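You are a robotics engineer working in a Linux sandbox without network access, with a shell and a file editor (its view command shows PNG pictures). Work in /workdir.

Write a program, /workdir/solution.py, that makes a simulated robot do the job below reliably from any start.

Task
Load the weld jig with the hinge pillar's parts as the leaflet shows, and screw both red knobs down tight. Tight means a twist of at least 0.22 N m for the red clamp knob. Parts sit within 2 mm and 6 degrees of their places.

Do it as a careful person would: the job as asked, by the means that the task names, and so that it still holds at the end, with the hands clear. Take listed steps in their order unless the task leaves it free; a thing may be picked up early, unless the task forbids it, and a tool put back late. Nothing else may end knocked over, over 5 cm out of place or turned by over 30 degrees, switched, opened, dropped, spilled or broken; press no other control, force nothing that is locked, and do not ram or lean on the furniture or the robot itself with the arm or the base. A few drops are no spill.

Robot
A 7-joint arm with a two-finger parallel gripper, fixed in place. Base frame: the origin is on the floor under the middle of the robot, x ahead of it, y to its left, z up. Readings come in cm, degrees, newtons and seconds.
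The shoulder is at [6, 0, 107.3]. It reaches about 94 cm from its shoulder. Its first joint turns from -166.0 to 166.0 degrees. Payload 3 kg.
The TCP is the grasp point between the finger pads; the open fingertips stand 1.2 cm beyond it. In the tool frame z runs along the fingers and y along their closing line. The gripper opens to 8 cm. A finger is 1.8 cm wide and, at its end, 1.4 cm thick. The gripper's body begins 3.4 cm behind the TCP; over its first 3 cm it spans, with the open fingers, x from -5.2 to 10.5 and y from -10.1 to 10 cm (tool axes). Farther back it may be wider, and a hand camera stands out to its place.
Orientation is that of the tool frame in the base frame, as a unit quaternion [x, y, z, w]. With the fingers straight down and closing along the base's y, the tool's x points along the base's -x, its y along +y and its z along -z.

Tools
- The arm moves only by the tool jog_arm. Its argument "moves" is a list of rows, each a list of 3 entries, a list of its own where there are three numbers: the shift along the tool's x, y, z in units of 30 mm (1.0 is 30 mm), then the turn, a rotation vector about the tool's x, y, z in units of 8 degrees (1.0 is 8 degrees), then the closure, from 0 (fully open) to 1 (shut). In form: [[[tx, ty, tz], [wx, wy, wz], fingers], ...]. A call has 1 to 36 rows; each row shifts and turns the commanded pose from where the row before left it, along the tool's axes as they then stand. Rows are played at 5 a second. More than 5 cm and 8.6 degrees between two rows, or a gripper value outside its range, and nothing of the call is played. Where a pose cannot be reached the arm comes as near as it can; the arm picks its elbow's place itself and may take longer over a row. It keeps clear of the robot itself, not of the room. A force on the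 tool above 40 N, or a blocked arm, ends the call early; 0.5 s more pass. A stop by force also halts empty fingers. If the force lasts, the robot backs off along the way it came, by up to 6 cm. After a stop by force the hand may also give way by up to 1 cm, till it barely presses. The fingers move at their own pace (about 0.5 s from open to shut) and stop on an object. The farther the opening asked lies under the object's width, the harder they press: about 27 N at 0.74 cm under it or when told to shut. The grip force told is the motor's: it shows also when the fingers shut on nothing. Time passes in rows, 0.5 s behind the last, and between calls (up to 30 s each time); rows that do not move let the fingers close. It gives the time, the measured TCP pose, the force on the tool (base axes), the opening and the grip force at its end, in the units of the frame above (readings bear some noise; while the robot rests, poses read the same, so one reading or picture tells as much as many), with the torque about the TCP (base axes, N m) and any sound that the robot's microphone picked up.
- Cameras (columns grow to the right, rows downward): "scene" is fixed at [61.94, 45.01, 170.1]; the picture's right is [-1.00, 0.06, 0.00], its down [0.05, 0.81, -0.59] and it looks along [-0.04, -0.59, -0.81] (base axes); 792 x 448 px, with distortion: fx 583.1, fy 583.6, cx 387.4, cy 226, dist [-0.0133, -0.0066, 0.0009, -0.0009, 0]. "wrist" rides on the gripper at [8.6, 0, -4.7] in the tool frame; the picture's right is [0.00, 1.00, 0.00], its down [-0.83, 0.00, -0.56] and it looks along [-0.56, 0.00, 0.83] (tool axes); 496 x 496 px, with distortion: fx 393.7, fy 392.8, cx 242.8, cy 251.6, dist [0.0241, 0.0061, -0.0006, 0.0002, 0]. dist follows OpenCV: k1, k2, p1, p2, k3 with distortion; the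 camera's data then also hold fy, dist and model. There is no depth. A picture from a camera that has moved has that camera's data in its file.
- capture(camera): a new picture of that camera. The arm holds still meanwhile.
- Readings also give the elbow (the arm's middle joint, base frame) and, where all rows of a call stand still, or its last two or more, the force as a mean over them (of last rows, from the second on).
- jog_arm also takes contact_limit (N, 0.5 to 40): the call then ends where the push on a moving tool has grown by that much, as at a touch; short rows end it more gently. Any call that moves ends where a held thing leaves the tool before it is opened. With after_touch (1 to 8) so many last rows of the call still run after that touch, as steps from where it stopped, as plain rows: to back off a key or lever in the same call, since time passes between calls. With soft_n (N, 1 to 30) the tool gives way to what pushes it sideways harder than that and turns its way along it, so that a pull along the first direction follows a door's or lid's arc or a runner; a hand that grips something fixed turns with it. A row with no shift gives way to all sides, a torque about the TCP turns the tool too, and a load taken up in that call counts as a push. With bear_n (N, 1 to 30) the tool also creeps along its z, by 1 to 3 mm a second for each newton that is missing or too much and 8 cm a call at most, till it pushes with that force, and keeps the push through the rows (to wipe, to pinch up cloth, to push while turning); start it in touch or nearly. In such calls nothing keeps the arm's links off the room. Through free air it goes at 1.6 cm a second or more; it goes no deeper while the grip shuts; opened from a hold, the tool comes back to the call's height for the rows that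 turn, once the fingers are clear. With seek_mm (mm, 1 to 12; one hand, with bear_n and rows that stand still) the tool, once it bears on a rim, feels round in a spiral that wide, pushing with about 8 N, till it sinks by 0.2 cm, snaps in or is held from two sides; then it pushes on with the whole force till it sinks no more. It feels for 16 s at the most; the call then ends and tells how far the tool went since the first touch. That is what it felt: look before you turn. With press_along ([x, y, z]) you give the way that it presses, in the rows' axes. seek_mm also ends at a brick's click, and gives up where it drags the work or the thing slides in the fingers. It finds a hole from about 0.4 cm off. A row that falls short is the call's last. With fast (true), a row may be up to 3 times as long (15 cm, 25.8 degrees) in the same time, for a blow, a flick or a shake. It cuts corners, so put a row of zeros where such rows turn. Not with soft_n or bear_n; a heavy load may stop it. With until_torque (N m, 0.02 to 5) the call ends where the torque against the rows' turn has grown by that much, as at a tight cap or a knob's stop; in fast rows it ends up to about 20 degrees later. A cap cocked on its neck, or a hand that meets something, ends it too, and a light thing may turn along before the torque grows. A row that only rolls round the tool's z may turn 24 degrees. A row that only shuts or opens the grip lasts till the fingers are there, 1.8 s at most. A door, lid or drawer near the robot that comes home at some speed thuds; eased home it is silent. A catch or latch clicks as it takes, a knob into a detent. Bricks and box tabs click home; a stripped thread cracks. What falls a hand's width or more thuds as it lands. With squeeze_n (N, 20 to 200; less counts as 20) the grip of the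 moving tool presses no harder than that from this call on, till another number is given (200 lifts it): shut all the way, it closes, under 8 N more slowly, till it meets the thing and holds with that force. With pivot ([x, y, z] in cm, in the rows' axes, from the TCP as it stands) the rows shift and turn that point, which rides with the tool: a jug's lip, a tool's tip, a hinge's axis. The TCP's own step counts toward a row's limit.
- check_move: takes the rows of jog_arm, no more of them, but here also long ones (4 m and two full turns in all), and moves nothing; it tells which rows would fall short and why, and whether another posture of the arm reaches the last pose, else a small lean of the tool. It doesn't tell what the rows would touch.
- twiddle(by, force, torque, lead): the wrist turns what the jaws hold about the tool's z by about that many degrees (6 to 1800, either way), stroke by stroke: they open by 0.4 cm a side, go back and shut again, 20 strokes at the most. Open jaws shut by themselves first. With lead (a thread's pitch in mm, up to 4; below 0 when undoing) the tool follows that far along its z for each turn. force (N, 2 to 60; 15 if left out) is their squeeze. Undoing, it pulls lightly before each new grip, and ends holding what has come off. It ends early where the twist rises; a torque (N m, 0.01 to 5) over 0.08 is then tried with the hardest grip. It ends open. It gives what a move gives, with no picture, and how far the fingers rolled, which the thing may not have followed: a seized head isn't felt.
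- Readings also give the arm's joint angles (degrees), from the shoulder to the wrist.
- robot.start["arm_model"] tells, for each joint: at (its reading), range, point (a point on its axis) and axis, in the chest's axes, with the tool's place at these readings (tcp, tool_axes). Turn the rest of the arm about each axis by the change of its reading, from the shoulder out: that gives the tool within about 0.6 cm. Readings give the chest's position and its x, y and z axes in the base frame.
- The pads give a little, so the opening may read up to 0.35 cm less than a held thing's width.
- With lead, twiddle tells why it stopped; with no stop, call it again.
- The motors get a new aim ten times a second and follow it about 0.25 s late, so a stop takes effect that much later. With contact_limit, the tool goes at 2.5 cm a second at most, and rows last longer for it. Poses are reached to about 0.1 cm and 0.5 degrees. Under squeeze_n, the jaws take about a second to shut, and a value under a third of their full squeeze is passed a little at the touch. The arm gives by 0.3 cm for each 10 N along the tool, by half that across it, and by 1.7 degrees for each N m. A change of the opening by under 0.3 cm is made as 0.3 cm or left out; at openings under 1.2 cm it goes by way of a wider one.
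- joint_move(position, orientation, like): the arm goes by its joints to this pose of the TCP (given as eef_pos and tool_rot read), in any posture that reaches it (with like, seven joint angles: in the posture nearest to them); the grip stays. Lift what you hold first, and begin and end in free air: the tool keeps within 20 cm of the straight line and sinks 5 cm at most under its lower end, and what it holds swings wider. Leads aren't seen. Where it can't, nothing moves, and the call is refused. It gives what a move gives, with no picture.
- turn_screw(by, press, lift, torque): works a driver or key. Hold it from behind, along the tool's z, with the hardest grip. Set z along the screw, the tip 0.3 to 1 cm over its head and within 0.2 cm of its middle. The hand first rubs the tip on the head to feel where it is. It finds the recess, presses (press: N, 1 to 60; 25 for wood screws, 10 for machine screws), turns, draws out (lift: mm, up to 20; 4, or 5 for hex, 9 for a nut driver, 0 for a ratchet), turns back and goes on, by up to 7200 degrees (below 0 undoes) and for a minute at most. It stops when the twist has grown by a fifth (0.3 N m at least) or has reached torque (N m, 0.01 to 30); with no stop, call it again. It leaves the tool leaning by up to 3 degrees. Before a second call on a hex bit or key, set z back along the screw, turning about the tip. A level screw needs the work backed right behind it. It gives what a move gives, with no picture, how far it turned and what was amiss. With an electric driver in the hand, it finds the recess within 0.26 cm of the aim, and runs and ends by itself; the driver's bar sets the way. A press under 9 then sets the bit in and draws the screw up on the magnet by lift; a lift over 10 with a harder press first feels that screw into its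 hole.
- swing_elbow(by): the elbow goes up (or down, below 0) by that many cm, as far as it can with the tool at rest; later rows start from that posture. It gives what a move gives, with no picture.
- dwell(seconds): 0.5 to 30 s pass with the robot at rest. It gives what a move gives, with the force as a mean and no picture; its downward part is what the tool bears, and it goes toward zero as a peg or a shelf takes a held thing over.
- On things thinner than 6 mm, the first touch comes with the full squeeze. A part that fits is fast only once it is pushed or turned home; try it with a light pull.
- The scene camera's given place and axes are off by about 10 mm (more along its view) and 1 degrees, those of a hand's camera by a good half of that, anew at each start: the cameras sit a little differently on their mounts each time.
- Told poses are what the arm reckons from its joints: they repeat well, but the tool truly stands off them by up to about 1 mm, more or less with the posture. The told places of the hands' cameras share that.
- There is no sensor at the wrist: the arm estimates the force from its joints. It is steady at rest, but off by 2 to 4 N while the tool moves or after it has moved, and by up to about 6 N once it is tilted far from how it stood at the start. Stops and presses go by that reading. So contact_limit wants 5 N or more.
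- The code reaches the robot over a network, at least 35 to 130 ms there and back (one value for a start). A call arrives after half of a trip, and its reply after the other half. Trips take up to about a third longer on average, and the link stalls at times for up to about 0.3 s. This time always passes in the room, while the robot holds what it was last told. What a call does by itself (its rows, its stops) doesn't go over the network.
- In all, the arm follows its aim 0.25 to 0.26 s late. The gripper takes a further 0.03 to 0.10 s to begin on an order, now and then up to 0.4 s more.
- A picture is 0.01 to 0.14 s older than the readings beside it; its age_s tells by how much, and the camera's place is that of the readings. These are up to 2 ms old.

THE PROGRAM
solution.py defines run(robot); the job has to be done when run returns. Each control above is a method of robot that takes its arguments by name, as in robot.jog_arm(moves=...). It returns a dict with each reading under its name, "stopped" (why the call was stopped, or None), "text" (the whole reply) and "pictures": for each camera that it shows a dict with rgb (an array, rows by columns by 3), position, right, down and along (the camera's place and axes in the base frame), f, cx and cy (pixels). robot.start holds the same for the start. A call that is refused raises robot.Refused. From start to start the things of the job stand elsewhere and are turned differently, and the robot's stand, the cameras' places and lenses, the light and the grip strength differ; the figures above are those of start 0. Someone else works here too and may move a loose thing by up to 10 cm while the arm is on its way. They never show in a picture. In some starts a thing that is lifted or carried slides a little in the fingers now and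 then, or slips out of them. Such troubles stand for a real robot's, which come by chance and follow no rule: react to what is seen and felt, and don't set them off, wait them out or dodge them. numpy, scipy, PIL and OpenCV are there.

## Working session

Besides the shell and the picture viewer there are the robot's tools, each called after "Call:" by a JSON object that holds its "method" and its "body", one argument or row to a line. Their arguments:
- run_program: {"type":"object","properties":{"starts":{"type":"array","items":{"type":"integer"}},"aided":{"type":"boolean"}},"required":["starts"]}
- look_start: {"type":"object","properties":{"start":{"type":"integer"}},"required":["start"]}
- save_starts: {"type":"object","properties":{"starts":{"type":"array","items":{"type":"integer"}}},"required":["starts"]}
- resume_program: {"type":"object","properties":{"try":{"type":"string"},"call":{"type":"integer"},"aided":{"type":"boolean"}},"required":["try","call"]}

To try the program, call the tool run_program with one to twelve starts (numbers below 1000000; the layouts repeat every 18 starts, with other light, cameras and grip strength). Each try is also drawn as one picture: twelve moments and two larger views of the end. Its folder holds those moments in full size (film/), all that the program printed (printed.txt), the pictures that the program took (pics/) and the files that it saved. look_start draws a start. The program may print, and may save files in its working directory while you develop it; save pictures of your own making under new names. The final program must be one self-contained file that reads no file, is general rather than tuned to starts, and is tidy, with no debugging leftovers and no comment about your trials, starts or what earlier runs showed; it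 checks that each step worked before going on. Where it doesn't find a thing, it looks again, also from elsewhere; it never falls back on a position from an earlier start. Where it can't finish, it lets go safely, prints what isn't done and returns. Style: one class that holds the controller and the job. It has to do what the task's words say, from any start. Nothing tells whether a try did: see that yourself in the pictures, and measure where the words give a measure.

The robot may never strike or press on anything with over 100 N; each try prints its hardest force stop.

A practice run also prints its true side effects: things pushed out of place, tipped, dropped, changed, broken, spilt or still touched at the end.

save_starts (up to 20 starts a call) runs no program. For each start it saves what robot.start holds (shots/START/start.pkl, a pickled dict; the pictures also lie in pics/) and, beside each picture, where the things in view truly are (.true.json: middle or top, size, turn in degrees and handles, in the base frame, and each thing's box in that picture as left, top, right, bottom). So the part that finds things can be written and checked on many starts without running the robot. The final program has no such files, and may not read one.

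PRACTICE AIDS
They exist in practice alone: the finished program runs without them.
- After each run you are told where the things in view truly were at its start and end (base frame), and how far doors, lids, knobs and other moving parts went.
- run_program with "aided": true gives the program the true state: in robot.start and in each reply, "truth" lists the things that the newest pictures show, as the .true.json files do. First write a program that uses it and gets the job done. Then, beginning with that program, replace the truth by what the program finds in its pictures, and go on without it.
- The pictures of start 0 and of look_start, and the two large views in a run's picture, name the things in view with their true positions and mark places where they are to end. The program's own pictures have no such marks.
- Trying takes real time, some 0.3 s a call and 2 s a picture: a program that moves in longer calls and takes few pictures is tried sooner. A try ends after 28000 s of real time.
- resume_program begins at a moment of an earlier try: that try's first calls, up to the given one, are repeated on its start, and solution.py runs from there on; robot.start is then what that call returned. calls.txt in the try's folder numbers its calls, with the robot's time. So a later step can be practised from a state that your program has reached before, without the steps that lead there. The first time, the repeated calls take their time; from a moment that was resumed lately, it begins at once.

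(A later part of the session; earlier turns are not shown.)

```bash
cd /workdir; cat src/d_find.py
```

```text
    # ---------------------------------------------------------------- finding things

    def spot_jig(self, view):
        """Pose of the jig in a picture, from its two copper blocks, or None."""
        warm = cv2.morphologyEx((view.red - view.blue > 0.3).astype(np.uint8), cv2.MORPH_OPEN, np.ones((3, 3)))
        blocks = []
        for contour in cv2.findContours(warm, cv2.RETR_EXTERNAL, cv2.CHAIN_APPROX_SIMPLE)[0]:
            rim = self.back_project(view, contour[:, 0], self.bench + 2)[:, :2].astype(np.float32)
            middle, sides, _ = cv2.minAreaRect(rim)
            if 2.5 < min(sides) < 6 and 4.5 < max(sides) < 8.5:
                blocks.append(np.array([*middle, self.bench]))
        fits = []
        for first, second in combinations(blocks, 2):
            if abs(norm(first - second) - 21.2) < 2.5:
                middle = (first + second) / 2
                along = (first - second) * np.sign(np.cross(first - second, middle - self.shoulder)[2])
                pose = frame(middle, bearing(along) * UP)
                fits.append(self.locate(view, SimpleNamespace(kind="jig"), pose, (0.6, 0.6, 1, 1, 1, 2), step=0.3))
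        pose, share = max(fits, key=lambda fit: fit[1], default=(None, 0))
        return pose if share > 0.4 else None

    def find_jig(self):
        """Looks over the bench from high up until the jig shows."""
        for radius, direction in product((55, 70, 40), (10, 45, -25, 80, -60)):
            place = self.shoulder * (1, 1, 0) + carry(spin(direction), np.array([[radius, 0, self.bench]]))[0]
            view = self.look_at(place, 55, slants=(15, 25), headings=[180])
            pose = self.spot_jig(view) if view else None
            if pose is not None:
                self.jig = SimpleNamespace(kind="jig", seat=None,
                                           pose=frame((*pose[:2, 3], self.bench), bearing(pose[:3, 0]) * UP))
                self.things.append(self.jig)
                return True
        return False

    def on_jig(self, x, y, z=0.0):
        return carry(self.jig.pose, np.array([[x, y, z]], float))[0]

    def over_bench(self, point, margin=0.0):
        x, y, _ = carry(inv(self.jig.pose), point[None])[0]
        return abs(x) < 58 - margin and -20.5 + margin < y < 30.5 - margin

    def adjust(self, views, matches, height_spread):
        """Solves for the jig's pose and the camera's mount; returns the share of the jig's edges that fits."""
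        pose, spread = self.jig.pose, (2, 2, height_spread, 0, 0, 3)
        for scale in (10, 3, 1):
            pose = self.solve(matches, pose, self.jig.pose, frame(pose[:3, 3]), spread, scale, calibrate=True)
        self.jig.pose, share = self.fit(views, self.jig, pose, spread, reaches=(3, 2, 2), calibrate=True)
        self.bench = self.jig.pose[2, 3]
        return share

    def touch_jig(self):
        """Touches the jig's base plate with the fingertips; returns how much higher it is than it looks, or None."""
        resting = self.jig.pose @ frame((0, -4.8, 2.25), -90 * UP) @ frame(turn=(180, 0, 0))
        self.set_fingers(0)
        touched = self.travel(raised(resting, 4)) and self.feel(raised(resting, 0.7))
        touched = touched and not self.feel(raised(resting, -0.9), 0.08)
        height = self.tool[2, 3] - resting[2, 3]
        self.rise(10, 2)
        self.set_fingers(8)
        return height if touched and abs(height) < 0.5 else None

    def calibrate(self):
        """Looks at the jig from several sides and feels its height, to find its pose and the camera's mount."""
        views, matches = [], []
        for x, distance, slant, heading in ((0, 30, 0, 180), (8, 22, 40, 180), (5, 23, 30, 100),
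                                            (-8, 20, 10, 180), (-5, 23, 30, 260), (0, 26, 15, 340)):
            view = self.look_at(self.on_jig(x, 0, 2), distance, slants=[slant], headings=[heading, heading - 15])
            if view:
                pose, share = self.locate(view, self.jig, self.jig.pose, (2, 2, 0.6, 1, 1, 1), step=0.3)
                if share > 0.5:
                    views.append(view)
                    matches.append(self.match(view, self.jig, pose, 2))
        if len(views) < 4 or self.adjust(views, matches, 0.5) < 0.4:
            return False
        eyes, readings = np.array([view.eye for view in views]), np.array([view.reading for view in views])
        rates = np.vstack([*(np.c_[reading[:3, :3], np.eye(3)] for reading in readings), 0.3 * np.eye(6)[3:]])
        offsets = np.linalg.lstsq(rates, np.r_[(eyes - readings)[:, :3, 3].ravel(), 0, 0, 0], rcond=None)[0]
        turn = Rotation.from_matrix((inv(readings) @ eyes)[:, :3, :3]).mean().as_rotvec(degrees=True)
        self.camera, self.bias = frame(offsets[:3], turn), self.bias + offsets[3:]
        self.aim = self.tool
        height = self.touch_jig()
        if height is not None:
            self.jig.pose = raised(self.jig.pose, height)
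            self.adjust(views, matches, 0)
        around = self.project(views[0], grid(steps(16, 0.5), (-8.5, -8, 8, 8.5), [0]), self.jig.pose)
        self.tint = [np.median(self.sample(layer, around)) for layer in (views[0].red, views[0].blue)]
        return True

    def find_leaflet(self):
        """Finds the leaflet that stands behind the jig, to keep clear of it."""
        leaflet = SimpleNamespace(kind="leaflet", seat=None)
        for distance, slants in ((58, (30, 40)), (66, (20, 45))):
            view = self.look_at(self.on_jig(0, 26, 8), distance, slants=slants, headings=[180])
            if view:
                foot = self.jig.pose @ frame((0, 22, 0.9))
                leaflet.pose, share = self.locate(view, leaflet, foot @ frame(turn=(-30, 0, 0)),
                                                  (6, 5, 0.3, 2, 0, 7), foot, step=0.5)
                if share > 0.45:
                    self.things.append(leaflet)
                    return

    def mask(self, view, colour):
        """Pixels that have a colour, judged against the bench's tint."""
        red, blue = view.red - self.tint[0], view.blue - self.tint[1]
        return {"bench": (red < 0.12) & (np.abs(blue) < 0.12),
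                "grey": (red + blue > 0.16) & (red > 0.06) & (red < 0.36),
                "brown": (red > 0.24) & (red < 0.7) & (blue > -0.2) & (blue < 0.14),
                "yellow": (red > 0.08) & (blue < -0.12),
                "red": (red > 0.45) & (blue > -0.12)}[colour].astype(np.uint8)

    def unexplained(self, view):
        """Pixels over the bench that show neither the fingers nor a known thing."""
        green = cv2.morphologyEx(self.mask(view, "bench"), cv2.MORPH_OPEN, np.ones((9, 9)))
        area = np.zeros_like(green)
        if green.any():
            cv2.fillConvexPoly(area, cv2.convexHull(cv2.findNonZero(green)), 1)
        area = cv2.dilate(area, np.ones((41, 41)))
        shapes = [(view.tool, grid(*box)) for box in self.finger_boxes(view)]
        shapes += [(thing.pose, corners) for thing in self.things for corners in MODELS[thing.kind].corners]
        for pose, corners in shapes:
            if carry(inv(view.eye) @ pose, corners)[:, 2].min() > 1:
                outline = cv2.convexHull(np.rint(self.project(view, corners, pose)).astype(np.int32))
                cv2.fillConvexPoly(area, outline, 0)
                cv2.polylines(area, [outline], True, 0, 3)
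        return area

    def patches(self, view, kind, step):
        """The unexplained pixels that have a part's colour, and their larger patches, sampled a step apart."""
        model = MODELS[kind]
        mask = cv2.morphologyEx(self.mask(view, model.colour) & self.unexplained(view), cv2.MORPH_OPEN, np.ones((2, 2)))
        scale = view.lens[0, 0] / (view.eye[2, 3] - self.bench)
        filled = cv2.morphologyEx(mask, cv2.MORPH_CLOSE, np.ones((int(1.4 * scale),) * 2))
        _, labels, boxes, _ = cv2.connectedComponentsWithStats(cv2.dilate(filled, np.ones((3, 3))))
        patches = []
        for label, (left, top, width, height, area) in enumerate(boxes[1:], 1):
            if area > 0.2 * scale ** 2 * np.prod(np.sort(np.ptp(model.bounds, axis=1))[:2]):
                pixels = grid(np.arange(left, left + width, step * scale), np.arange(top, top + height, step * scale))
                patches.append(pixels[self.sample(labels, pixels) == label])
        return mask, [patch for patch in patches if len(patch)]

    def detect(self, view, kind):
        """Adds the parts of a kind that stand upright on the bench in a picture."""
        model, probe = MODELS[kind], SimpleNamespace(kind=kind)
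        step, mark = 0.15 + 0.03 * model.radius, model.body.mean(0)
        tips = model.body[(model.body @ grid((-1, 1), (-1, 1), [1]).T).argmax(0)]
        mask, patches = self.patches(view, kind, step)
        for patch in patches:
            marks = frame(self.back_project(view, patch, self.bench + mark[2]))
            poses, scores = [np.zeros((0, 4, 4))], [np.zeros(0)]
            for turn in spin(np.arange(0, 360 / model.folds - 3, np.degrees(1.5 * step / model.radius))):
                trials = marks @ turn @ frame(-mark)
                trials = trials[self.sample(mask, self.project(view, tips, trials)).sum(1) >= len(tips) - 1]
                cover = self.sample(mask, self.project(view, model.body, trials)).mean(1)
                trials, cover = trials[cover > 0.7], cover[cover > 0.7]
                if len(trials):
                    poses.append(trials)
                    scores.append(self.scan(view, probe, trials[len(trials) // 2], trials, 1.5) + 0.3 * cover)
            poses, scores = np.concatenate(poses), np.concatenate(scores)
            scores[scores < 0.45] = -np.inf
            fits = [self.fit([view], probe, pose, (0.5, 0.5, 0, 0, 0, 8), reaches=(4, 3, 2))
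                    for pose in self.distinct(model, poses, scores, 4, 3 * step)]
            for pose, share in sorted(fits, key=lambda fit: -fit[1]):
                if share > 0.5 and not self.occupied(kind, pose):
                    self.note(kind, pose, share, examined=False)

    def note(self, kind, pose, share, examined):
        self.things.append(SimpleNamespace(kind=kind, pose=pose, share=share, examined=examined,
                                           staged=False, seat=None))

    def occupied(self, kind, pose):
        """Whether a part at this pose would overlap a known thing."""
        middles = np.vstack([self.middle(other.kind, other.pose) for other in self.things])
        return self.distance(pose, MODELS[kind].bounds[None], middles) < 0

    @staticmethod
    def middle(kind, pose):
        return carry(pose, MODELS[kind].middle[None])[..., 0, :]

    def loose(self, kind):
        return [thing for thing in self.things if thing.kind == kind and thing.seat is None]

    def survey(self):
        """Looks along the bench and adds the parts that show, the large ones first."""
        views = [self.look_at(self.on_jig(x, 2), 44, slants=(10, 25, 40)) for x in (-46, -23, 0, 23, 46)]
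        for kind in sorted(SEATS, key=lambda kind: -np.prod(np.ptp(MODELS[kind].bounds, axis=1)[:2])):
            for view in filter(None, views):
                self.detect(view, kind)

    def strip(self, view, without=None):
        """Dims the lines of the known things in a picture's field of edge directions, so that they prove nothing."""
        along, across = grid(steps(4, 0.7), steps(2.1, 0.7)).T
        for thing in (thing for thing in self.things if thing is not without):
            pixels, normals = self.normals(view, *self.outline(view, thing, thing.pose, creases=True), thing.pose)
            normals = normals[:, None]
            spots = pixels[:, None] + across[:, None] * normals + along[:, None] * normals[..., ::-1] * (1, -1)
            known = self.agreement(view.field, spots, normals) > 0.6 * np.abs(self.sample(view.field, spots))
            columns, rows = np.rint(spots[known]).astype(int).T
            view.field[rows, columns] *= 0.28 / np.maximum(np.abs(view.field[rows, columns]), 0.28)

    def votes(self, view, model, poses, places, step):
        """For each of a model's poses about one middle, how well its edges show when moved to each place."""
        eye, middle = view.eye @ self.mount, carry(poses[0], model.middle[None])
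        cell = max(1, round(0.6 * step * view.lens[0, 0] / norm(middle - eye[:3, 3])))
        centre = self.project(view, middle)
        half = int(np.abs(self.project(view, model.hull, poses) - centre).max() / cell) + 2
        cells = np.rint(self.project(view, places) / cell).astype(int)
        first, last = cells.min(0), cells.max(0)
        pixels = np.stack(np.meshgrid(*map(np.arange, first - half, last + half + 1)), -1) * cell
        disc = cv2.getStructuringElement(cv2.MORPH_ELLIPSE, (2 * cell + 1,) * 2)
        layers = [cv2.dilate((self.blurred(view, 0.8) * turn).real.astype(np.float32), disc)
                  for turn in np.exp(-0.25j * np.pi * np.arange(8))]
        layers = np.array([np.clip(self.sample(layer, pixels), 0.1, 0.6) - 0.35 for layer in layers], np.float32)
        windows = np.lib.stride_tricks.sliding_window_view(layers, (last - first + 1)[::-1], (1, 2))
        index = (cells - first) @ (1, last[0] - first[0] + 1)
        votes = np.zeros((len(poses), len(places)), np.float32)
        for i, pose in enumerate(poses):
            spots, normals = self.normals(view, *self.sketch(model, (inv(pose) @ eye)[:3, 3]), pose)
            columns, rows = np.rint((spots - centre) / cell).astype(int).T + half
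            marked = np.zeros(windows.shape[:3], bool)
            marked[np.rint(bearing(normals) / 22.5).astype(int) % 8, rows, columns] = True
            votes[i] = windows[marked].sum(0).ravel()[index]
        return votes

    def evidence(self, views, thing, pose):
        """How much of a thing's outline shows in the pictures, less what is missing, as a share of its girth."""
        total = 0
        for view in views:
            seen = self.match(view, thing, pose, 2)
            if seen:
                spots = seen.found - seen.miss[:, None] * seen.normals
                crowd = (norm(spots[:, None] - spots, axis=2) < 5).sum(1)
                scale = view.lens[0, 0] / norm(view.eye[:3, 3] - pose[:3, 3])
                total += np.sum((seen.weight * np.exp(-0.5 * seen.miss ** 2) - 0.35) / crowd) * 8 / scale
        return total / len(views) / (2 * np.pi * MODELS[thing.kind].radius)

    def likely_places(self, views, model, centre, step):
        """Points around a centre that are in sight and show a part's colour, and the highest top to lie on there."""
        cloud = self.obstacles()
        top = min(cloud[norm((cloud - centre)[:, :2], axis=1) < 10, 2].max(initial=self.bench), self.bench + 8)
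        places = grid(steps(7, step), steps(7, step), np.arange(self.bench + 0.5, top + min(model.radius, 5.5), step))
        places[:, :2] += centre[:2]
        coloured = np.zeros(len(places))
        for view in views:
            mask = cv2.morphologyEx(self.mask(view, model.colour), cv2.MORPH_OPEN, np.ones((2, 2)))
            coloured += self.sample(cv2.dilate(mask, np.ones((21, 21))), self.project(view, places))
        places = places[coloured >= 2]
        if len(places):
            places = places[~np.all([self.hidden(places + 0.3 * UP, view.eye[:3, 3]) for view in views], 0)]
        return places, top

    def guesses(self, views, kind, centre):
        """Yields the poses near a point, in any attitude, at which a part's edges show best, height by height."""
        model = MODELS[kind]
        step, angle = 0.14 * min(model.radius, 6), 15 if kind in RESTS else 7.5
        sides = [(tilt, side) for tilt in np.arange(0, 91 if kind == "tube" else 181 if kind in RESTS else 46, angle)
                 for side in np.linspace(0, 360 / model.folds,
                                         1 + int(359 / angle * np.sin(np.radians(tilt)) / model.folds), False)]
        attitudes = (spin(np.arange(0, 360, angle))[:, None] @ tipped(*np.transpose(sides))).reshape(-1, 4, 4)
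        attitudes = attitudes @ frame(-model.middle)
        depths = -carry(attitudes, model.hull)[..., 2].min(1)
        all_places, top = self.likely_places(views, model, centre, step)
        levels = (all_places[:, 2] - self.bench) // 4
        for places in (all_places[levels == level] for level in np.unique(levels)):
            resting = np.abs(places[:, 2] - depths[:, None] - (self.bench + top) / 2) < (top - self.bench) / 2 + step
            middle = np.array([*centre[:2], places[:, 2].mean()])
            poses, resting = frame(middle) @ attitudes[resting.any(1)], resting[resting.any(1)]
            if len(poses):
                votes = sum(self.votes(view, model, poses, places, step) for view in views)
                votes[~resting] = -np.inf
                poses[:, :3, 3] += places[votes.argmax(1)] - middle
                yield from self.distinct(model, poses, votes.max(1), 12, step + 0.15 * model.radius)

    def settle(self, kind, pose):
        """The nearest pose in which a part rests on the bench, if that is close by; else None."""
        model, down = MODELS[kind], -pose[2, :3]
        rests = np.concatenate([tipped(*rest[:2]) @ model.twins for rest in [(0, 0), *RESTS.get(kind, [])]])
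        rest = -rests[(-rests[:, 2, :3] @ down).argmax(), 2, :3]
        angle = angle_between(rest, down)
        pose = pose @ frame(model.middle, unit(np.cross(rest, down)) * angle) @ frame(-model.middle)
        height = carry(pose, model.hull)[:, 2].min() - self.bench
        return raised(pose, -height) if angle < 18 and height < 0.8 else None

    def possible(self, kind, pose):
        """Whether a part at this pose would lie on something and cut through nothing."""
        model, cut = MODELS[kind], []
        for corners in model.corners:
            spokes = carry(raised(pose, 0.3), np.vstack([corners.mean(0), 0.8 * corners + 0.2 * corners.mean(0)]))
            own = [(carry(inv(thing.pose), spokes), MODELS[thing.kind].boxes) for thing in self.things]
            cut.append(np.any([self.screened(ends[1:], ends[0], boxes) for ends, boxes in own], 0).mean())
        height = carry(pose, model.hull)[:, 2].min() - self.bench
        gap = min(height, -self.lifts(pose[None], model.bounds[None], self.obstacles(), 0.1)[0])
        return height > -0.4 and gap < 0.4 and np.mean(cut) < 0.15

    def recognise(self, views, kind, centre):
        """Finds a part that lies in any attitude near a point. Returns its pose and the evidence for it.
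        The open seats are tried first, and a rest on the bench is likelier than any other pose."""
        probe, fits = SimpleNamespace(kind=kind), []
        seated = [self.fit(views, probe, seat, (0.1, 0.1, 0.1, 1, 1, 1), reaches=(4, 3, 2))
                  for seat in map(self.seat_pose, self.open_seats(kind)) if norm((seat[:3, 3] - centre)[:2]) < 9]
        for view in views:
            self.strip(view)
        for pose, share in seated:
            if share > 0.55 and self.evidence(views, probe, pose) > 0:
                return pose, share
        for guess in self.guesses(views, kind, centre):
            rough = self.fit(views, probe, guess, (1, 1, 1, 15, 15, 15), frame(self.middle(kind, guess)),
                             reaches=(9, 7, 5, 4))[0]
            for pose, spread, bonus in ((rough, (0.3, 0.3, 0.3, 5, 5, 5), 0),
                                        (self.settle(kind, rough), (0.5, 0.5, 0, 0, 0, 8), 0.05)):
                if pose is not None:
                    pose = self.fit(views, probe, pose, spread, frame(self.middle(kind, pose)))[0]
                    if self.possible(kind, pose):
                        fits.append((pose, self.evidence(views, probe, pose) + bonus))
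        return max(fits, key=lambda fit: fit[1], default=(None, 0))

    def examine(self, kind, place):
        """Looks at a place from three sides for a part of a kind, however it lies; tells whether one was found.
        A faint or far find is looked at once more."""
        model, centre, finds = MODELS[kind], np.array([*place[:2], self.bench + 2]), []
        self.set_fingers(8)
        for again in (False, True):
            views = [self.look_at(centre, 19 + 1.8 * model.radius - 4 * again, slants=slants, headings=headings)
                     for slants, headings in (((0, 15, 30), (180, 150, 210, 340)), ((30, 40, 20), range(90, 151, 15)),
                                              ((30, 40, 20), range(210, 301, 15)))]
            finds.append(self.recognise(list(filter(None, views)), kind, centre))
            pose, evidence = finds[-1]
            if evidence < 0.03 or (evidence > 0.25 and norm(self.middle(kind, pose) - centre) < 6):
                break
            centre = self.middle(kind, pose)
        pose, evidence = max(finds, key=lambda find: find[1])
        if evidence > 0.08:
            self.note(kind, pose @ spin(bearing(-pose[2, :3]) * (model.folds > 2)), 1.0, examined=True)
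        return evidence > 0.08

    def missing(self, kind):
        return sum(thing.kind == kind for thing in self.things) < len(SEATS[kind])

    def forget(self, thing):
        self.things = [other for other in self.things if other is not thing]
        self.lost = np.array([*self.middle(thing.kind, thing.pose)[:2], self.bench])

    def leads(self, kind, lost):
        """Yields places where a missing part may be: where it went missing, wherever
        pictures of the bench show its colour, the nearest first, and on the jig."""
        places = [self.on_jig(x, y) for x, y in product((-12, 12, -35, 35, -52, 52), (-8, 14))]
        along_jig = [self.on_jig(x, 0) for x in (0, -12, 12)]
        if lost is not None:
            yield lost
            places = sorted([lost, *places], key=lambda place: norm(place - lost))
        for number, place in enumerate(places):
            view = self.look_at(place, 38, slants=(10, 25, 40))
            if view:
                patches = [self.back_project(view, patch, self.bench + 1) for patch in self.patches(view, kind, 0.3)[1]]
                spots = [patch.mean(0) for patch in patches
                         if np.ptp(patch, axis=0).max() < 2 * MODELS[kind].radius + 4 and self.over_bench(patch.mean(0))]
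                yield from sorted(spots, key=lambda spot: norm(spot - place))
            if number == 0 and lost is not None:
                yield from sorted((spot for spot in along_jig if norm(spot - lost) < 16),
                                  key=lambda spot: norm(spot - lost))
        yield from along_jig

    def search(self, kind):
        """Looks for a part that went missing or, if none did, for all of the kind that are not known."""
        lost, self.lost, tried = self.lost, None, []
        if lost is None and not self.missing(kind):
            return
        for place in self.leads(kind, lost):
            if all(norm((place - other)[:2]) > 3.5 for other in tried):
                if not self.examine(kind, place):
                    tried.append(place)
                elif lost is not None or not self.missing(kind):
                    return

    def free_spot(self, thing):
        """A place for a thing, well within reach, where a picture shows bare bench, or None."""
        radius = min(MODELS[thing.kind].radius, 9)
        spots = carry(self.jig.pose, grid(steps(44, 2), steps(12, 2) + 2, [0]))
        spots = spots[np.abs(norm((spots - self.shoulder)[:, :2], axis=1) - 56) < 14]
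        room = norm(spots[:, None, :2] - self.obstacles()[::5, :2], axis=2).min(1) - radius
        merit = np.minimum(room, 10) - 0.05 * sum(norm(spots - each.pose[:3, 3], axis=1) for each in (thing, self.jig))
        disc = np.vstack([circle(0, 0, ring, 0, 40) for ring in np.arange(0.5, radius + 3, 0.5)])
        for _ in range(4):
            looked_at = spots[merit.argmax()]
            view = self.look_at(looked_at, 38, slants=(10, 25, 40))
            if view:
                bare = self.sample(self.mask(view, "bench"), self.project(view, spots[:, None] + disc)).mean(1) > 0.99
                if (bare & (room > 2)).any():
                    return spots[np.where(bare & (room > 2), merit, -np.inf).argmax()]
            merit[norm(spots - looked_at, axis=1) < 12] -= 100
        return None
```

```bash
cd /workdir; cat src/e_plan.py
```

```text
    # ---------------------------------------------------------------- choosing a grasp

    def grasps(self, kind, grip):
        """Tool poses on a pair of faces, in the part's frame, and what each costs in firmness."""
        axis, middle, length, height, _ = grip
        folds = MODELS[kind].folds
        faces = frame(middle, {"x": (0, 0, 90), "y": (0, 0, 0), "z": (90, 0, 0)}[axis])
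        along, upward, pitch, flip = grid(steps(min(length, 3) + 0.5, 0.5 if length > 1 else 0.2),
                                          steps(height + 1.05, 0.15 if height < 2.5 else 0.4),
                                          np.arange(0, 15 if folds > 2 and axis == "z" else 360, 7.5),
                                          [0] if folds > 1 and axis != "z" and not any(middle[:2]) else (0, 180)).T
        tools = frame(np.c_[along, 0 * along, upward]) @ spin(flip) @ frame(turn=(180, 0, 0))
        tools = tools @ frame(turn=np.outer(pitch, (0, 1, 0)))
        pad = grid(steps(0.8, 0.2), [0], np.arange(-0.5, 1.11, 0.2))
        spots = np.abs(carry(tools, pad))
        touch = np.clip(0.5 + ((length, height) - spots[..., ::2]) / 0.2, 0, 1).prod(-1)
        area = touch.sum(1)
        centres = touch @ pad / np.maximum(area, 1e-6)[:, None]
        tools = faces @ tools
        lever = dot(carry(tools, centres[:, None])[:, 0] - MODELS[kind].body.mean(0), faces[:3, 0])
        cost = 4 * (1 - area / area.max()) ** 2 + 0.8 * norm(centres - (0, 0, 0.3), axis=1) ** 2
        cost += 1.5 * centres[:, 0] ** 2 + (1.5 if kind == "channel" else 0.08) * lever ** 2
        firm = area > 0.35 * area.max()
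        return tools[firm], cost[firm]

    @staticmethod
    def tightness(room):
        return np.where(room < 0.1, np.inf, 8 * np.maximum(0, 0.35 - room) ** 2 + 0.8 * np.maximum(0, 0.6 - room) ** 2)

    def stances(self, poses, tools, boxes, cloud, lean):
        """The ways to have the tool at each grasp of a part that may lie at any of some poses."""
        stances = poses[:, None].astype(np.float32) @ tools.astype(np.float32)
        cost = np.full(stances.shape[:2], np.inf)
        usable = (stances[..., 2, 2] < -np.cos(np.radians(lean))) & (self.headroom(stances, boxes) > 0.1)
        chosen = stances[usable]
        heading, tilt = self.unfold(chosen)[:, 3], norm(self.unfold(chosen)[:, 4:], axis=1)
        cost[usable] = (self.strain(chosen) + tilt / 60 + (tilt / 60) ** 2 + np.abs(heading - 180) / 300
                        + self.tightness(self.headroom(chosen, boxes) + 0.15))
        near = norm(cloud[:, None, :2] - np.unique(poses[:, :2, 3].round(), axis=0), axis=2).min(1) < 30
        return SimpleNamespace(poses=stances, cost=cost, boxes=boxes, cloud=cloud[near], room=np.full(cost.shape, 0.6))

    def cheapest(self, cost, sides):
        """The grasp, and its stance on each side, with the least cost. The room around a stance is
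        only measured once it leads; the point that comes nearest is then held against all the others."""
        for _ in range(400):
            totals = [side.cost + self.tightness(side.room) for side in sides]
            total = cost + sum(each.min(0) for each in totals)
            best = total.argmin()
            if not np.isfinite(total[best]):
                break
            choice, settled = [each[:, best].argmin() for each in totals], True
            for side, each, stance in zip(sides, totals, choice):
                apart = self.distances(side.poses[stance, best], side.boxes, side.cloud)
                if apart.min(initial=np.inf) < side.room[stance, best] - 0.02:
                    live = np.isfinite(each + total)
                    nearest = self.distances(side.poses[live], side.boxes, side.cloud[[apart.argmin()]])[:, 0]
                    side.room[live] = np.minimum(side.room[live], nearest)
                    settled = False
            if settled:
                return total[best], best, choice
        return None

    def plan(self, thing, grip, goals, prices, leans, slack=1.2, skew=(0, 0, 0)):
        """Best way to take a thing by a pair of faces and to set it down at one of the goal poses, or None.
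        Each goal has its price; the tool may lean so far where it takes and where it puts. The fingers come
        down with some slack; with a skew they are turned by that much to the faces, and turn the thing as they close."""
        model, width, spread = MODELS[thing.kind], grip[4], thing.kind == "channel"
        take, release = (2.6, 3.4) if spread else (max(width + slack, 1.3), max(width + 0.7, 1.3))
        take = min(8, take + norm(skew) / 15)
        tools, cost = self.grasps(thing.kind, grip)
        closing = tools[0, :3, 1]
        starts = thing.pose @ model.twins
        if thing.kind == "tube" and thing.pose[2, 2] < 0.5:
            starts = np.concatenate([starts, starts @ frame(2 * model.middle, (180, 0, 0))])
        starts = starts[np.abs(starts[:, 2, :3] @ closing) < 0.8]
        ends = (goals[:, None] @ model.twins).reshape(-1, 4, 4)
        kept = np.unique(ends.round(3) + 0, axis=0, return_index=True)[1]
        kept = kept[np.abs(ends[kept, 2, :3] @ closing) < (0.03 if model.folds > 2 and grip[0] != "z" else 0.36)]
        if not len(starts) or not len(kept):
            return None
        ends, goal = ends[kept], kept // model.folds
        askew = tools.copy()
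        askew[:, :3, :3] = (frame(turn=skew) @ tools)[:, :3, :3]
        cloud = self.obstacles(without=thing)
        taking = self.stances(starts, askew, self.hand(width, take), cloud, leans[0])
        able = np.isfinite(taking.cost).any(0)
        if not able.any():
            return None
        tools, askew, cost = tools[able], askew[able], cost[able]
        taking.poses, taking.cost, taking.room = taking.poses[:, able], taking.cost[:, able], taking.room[:, able]
        putting = self.stances(raised(ends, 0.1), tools, self.hand(width, release), cloud, leans[1])
        putting.cost += prices[goal, None]
        across = np.abs(dot(model.surface - grip[1], closing))
        beside = across < width / 2 + 1.2 if spread else across > width / 2 + 0.05
        checks = [(tools, self.hand(take, take if spread else width)[:len(FINGER)], model.surface[beside]),
                  (tools, PALM, model.surface)] + [(askew, self.hand(take), model.surface)] * any(skew)
        sides = [SimpleNamespace(poses=poses[None], cost=np.zeros((1, len(tools))), boxes=boxes, cloud=points,
                                 room=np.full((1, len(tools)), 0.6)) for poses, boxes, points in checks]
        found = self.cheapest(cost + 0.7 * self.setbacks * self.dice.random(len(cost)), [taking, putting, *sides])
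        if not found:
            return None
        total, best, (start, end, *_) = found
        return SimpleNamespace(cost=total + norm(skew) / 15, start=starts[start], end=ends[end], goal=goal[end],
                               tool=askew[best], part=inv(tools[best]), width=width, take=take, release=release)

    def plan_fitting(self, thing, seats):
        """Best way to bring a thing straight to one of the seats, or None."""
        goals = np.array([self.seat_pose(seat) for seat in seats])
        prices = 0.01 * norm((goals - thing.pose)[:, :3, 3], axis=1)
        return self.plan(thing, GRIPS[thing.kind][0], goals, prices, (55, 10 if thing.kind == "knob" else 55))

    def landings(self, thing, closing):
        """Yields poses over a level top in which a thing can be let go, and their prices. It may be left
        turned about the fingers' closing line, short of a rest, as long as it falls into that rest by itself."""
        model = MODELS[thing.kind]
        for tilt, side, moves in [(0, 0, 0)] + RESTS.get(thing.kind, []) * (not self.stands(thing)):
            rest = min(tipped(tilt, side) @ model.twins, key=lambda twin: round(abs(twin[2, :3] @ closing), 3))
            for short in (0, 15, -15, 30, -30, 45, -45, 58, -58, 68, -68):
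                angles = np.copysign(np.arange(abs(short) + 8), short)
                poses = rest @ frame(turn=np.outer(angles, closing)) @ frame(-model.balance)
                heights = -carry(poses, model.hull)[..., 2].min(1)
                if short == 0 or np.all(np.diff(heights[3:]) > 0):
                    for fall in (0, 1.2):
                        yield raised(poses[abs(short)], heights[abs(short)] + fall), 10 * moves + abs(short) / 25 + fall

    def plan_staging(self, thing, spot):
        """Best way to move a thing to a spot on the bench, as near to upright as can be, or None.
        A tipped part is best left with its top toward the robot. If the fingers find no room,
        they are tried less wide open, and then askew."""
        upward, plans = thing.pose[2, :3], []
        for slack, angle in ((1.2, 0), (0.5, 0), (1, 15), (1, 30)):
            for number, grip in enumerate(GRIPS[thing.kind]):
                closing = np.eye(3)["xyz".index(grip[0])]
                poses, prices = map(np.array, zip(*self.landings(thing, closing)))
                goals = (frame(spot) @ spin(np.arange(0, 360, 45))[:, None] @ poses).reshape(-1, 4, 4)
                outward = np.maximum(goals[:, :3, 2] @ unit((spot - self.shoulder) * (1, 1, 0)) + 0.5, 0)
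                prices = np.tile(prices, 8) + 2 * outward * (np.tile(prices, 8) >= 10) + (number > 0)
                axes = [upward, -upward, np.cross(closing, upward), np.cross(upward, closing)]
                for axis in axes if angle else axes[:1]:
                    plans.append(self.plan(thing, grip, goals, prices, (80, 95), slack, angle * unit(axis)))
                best = min(filter(None, plans), key=lambda plan: plan.cost, default=None)
                if best and best.cost < 3:
                    break
            if best or thing.kind == "channel":
                break
        return best

    def touches(self, own, balance):
        """Tool poses at which the shut fingers' tips press on a thing's points from above, the best first.
        To reach a far thing they lean outward, and touch it on its near side."""
        hand, inward = self.hand(0), unit((self.shoulder - balance) * (1, 1, 0))
        near, aside, heading, lean = grid(np.arange(-1.2, 6, 0.4), steps(1.2, 0.4),
                                          np.arange(90, 361, 22.5), (0, 20, 40)).T
        offsets = np.outer(near, inward) + np.outer(aside, np.cross(UP, inward))
        tools = self.fold(np.c_[balance + offsets, heading, np.outer(lean, np.cross(UP, inward)[:2])])
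        lift, drawn = (np.maximum(self.lifts(frame(way) @ tools, hand[:1], own, -0.1), -9) for way in (0 * UP, 0.4 * inward))
        tools = raised(tools, lift + 0.1)
        cost = self.strain(tools) + norm(offsets, axis=1) + self.tightness(self.headroom(tools, hand))
        cost += lean * (0.05 + np.maximum(lift - drawn, 0))
        return [tool for tool in tools[np.argsort(cost)[:min(np.isfinite(cost).sum(), 600)]]
                if self.distance(tool, hand[1:], own) > 0]

    def plan_nudge(self, thing):
        """A pose at which the shut fingers touch the top of a thing, and a shift that
        draws it from there to where it has more room and is within reach; or None."""
        model, hand = MODELS[thing.kind], self.hand(0)
        own, balance = carry(thing.pose, model.surface), carry(thing.pose, model.balance[None])[0]
        cloud = self.obstacles(without=thing)
        cloud = cloud[(cloud[:, 2] > own[:, 2].min() + 0.35) & (norm(cloud - balance, axis=1) < 30)]
        tools = self.touches(own, balance)
        shifts = np.vstack([circle(0, 0, length, 0, 16) for length in (1.5, 3, 4.5)])
        room = [np.min(norm((cloud - balance - shift)[:, :2], axis=1) - cloud[:, 2] + balance[2], initial=8)
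                for shift in shifts]
        merit = room + 0.1 * norm(shifts, axis=1) + 0.5 * self.setbacks * self.dice.random(len(shifts))
        merit -= 3 * np.maximum(norm((balance + shifts - self.shoulder)[:, :2], axis=1) - 80, 0)
        inner = balance + 0.9 * (own - balance) + 0.15 * UP
        for shift in shifts[np.argsort(-merit)]:
            if self.hidden(inner, inner + shift, thing).mean() < 0.05 and self.over_bench(balance + shift, 4):
                way = frame(np.outer(np.linspace(0, 1, 5), shift))
                for tool in tools:
                    if all(self.distance(step @ tool, hand, cloud) > 0.15 for step in way):
                        return tool, shift
        return None

    def stands(self, thing):
        """Whether a part stands upright on the bench."""
        return thing.pose[2, 2] > 0.999 and thing.pose[2, 3] < self.bench + 0.1

    def seat_pose(self, seat):
        return self.jig.pose @ frame(seat[:3], seat[3] * UP)
```

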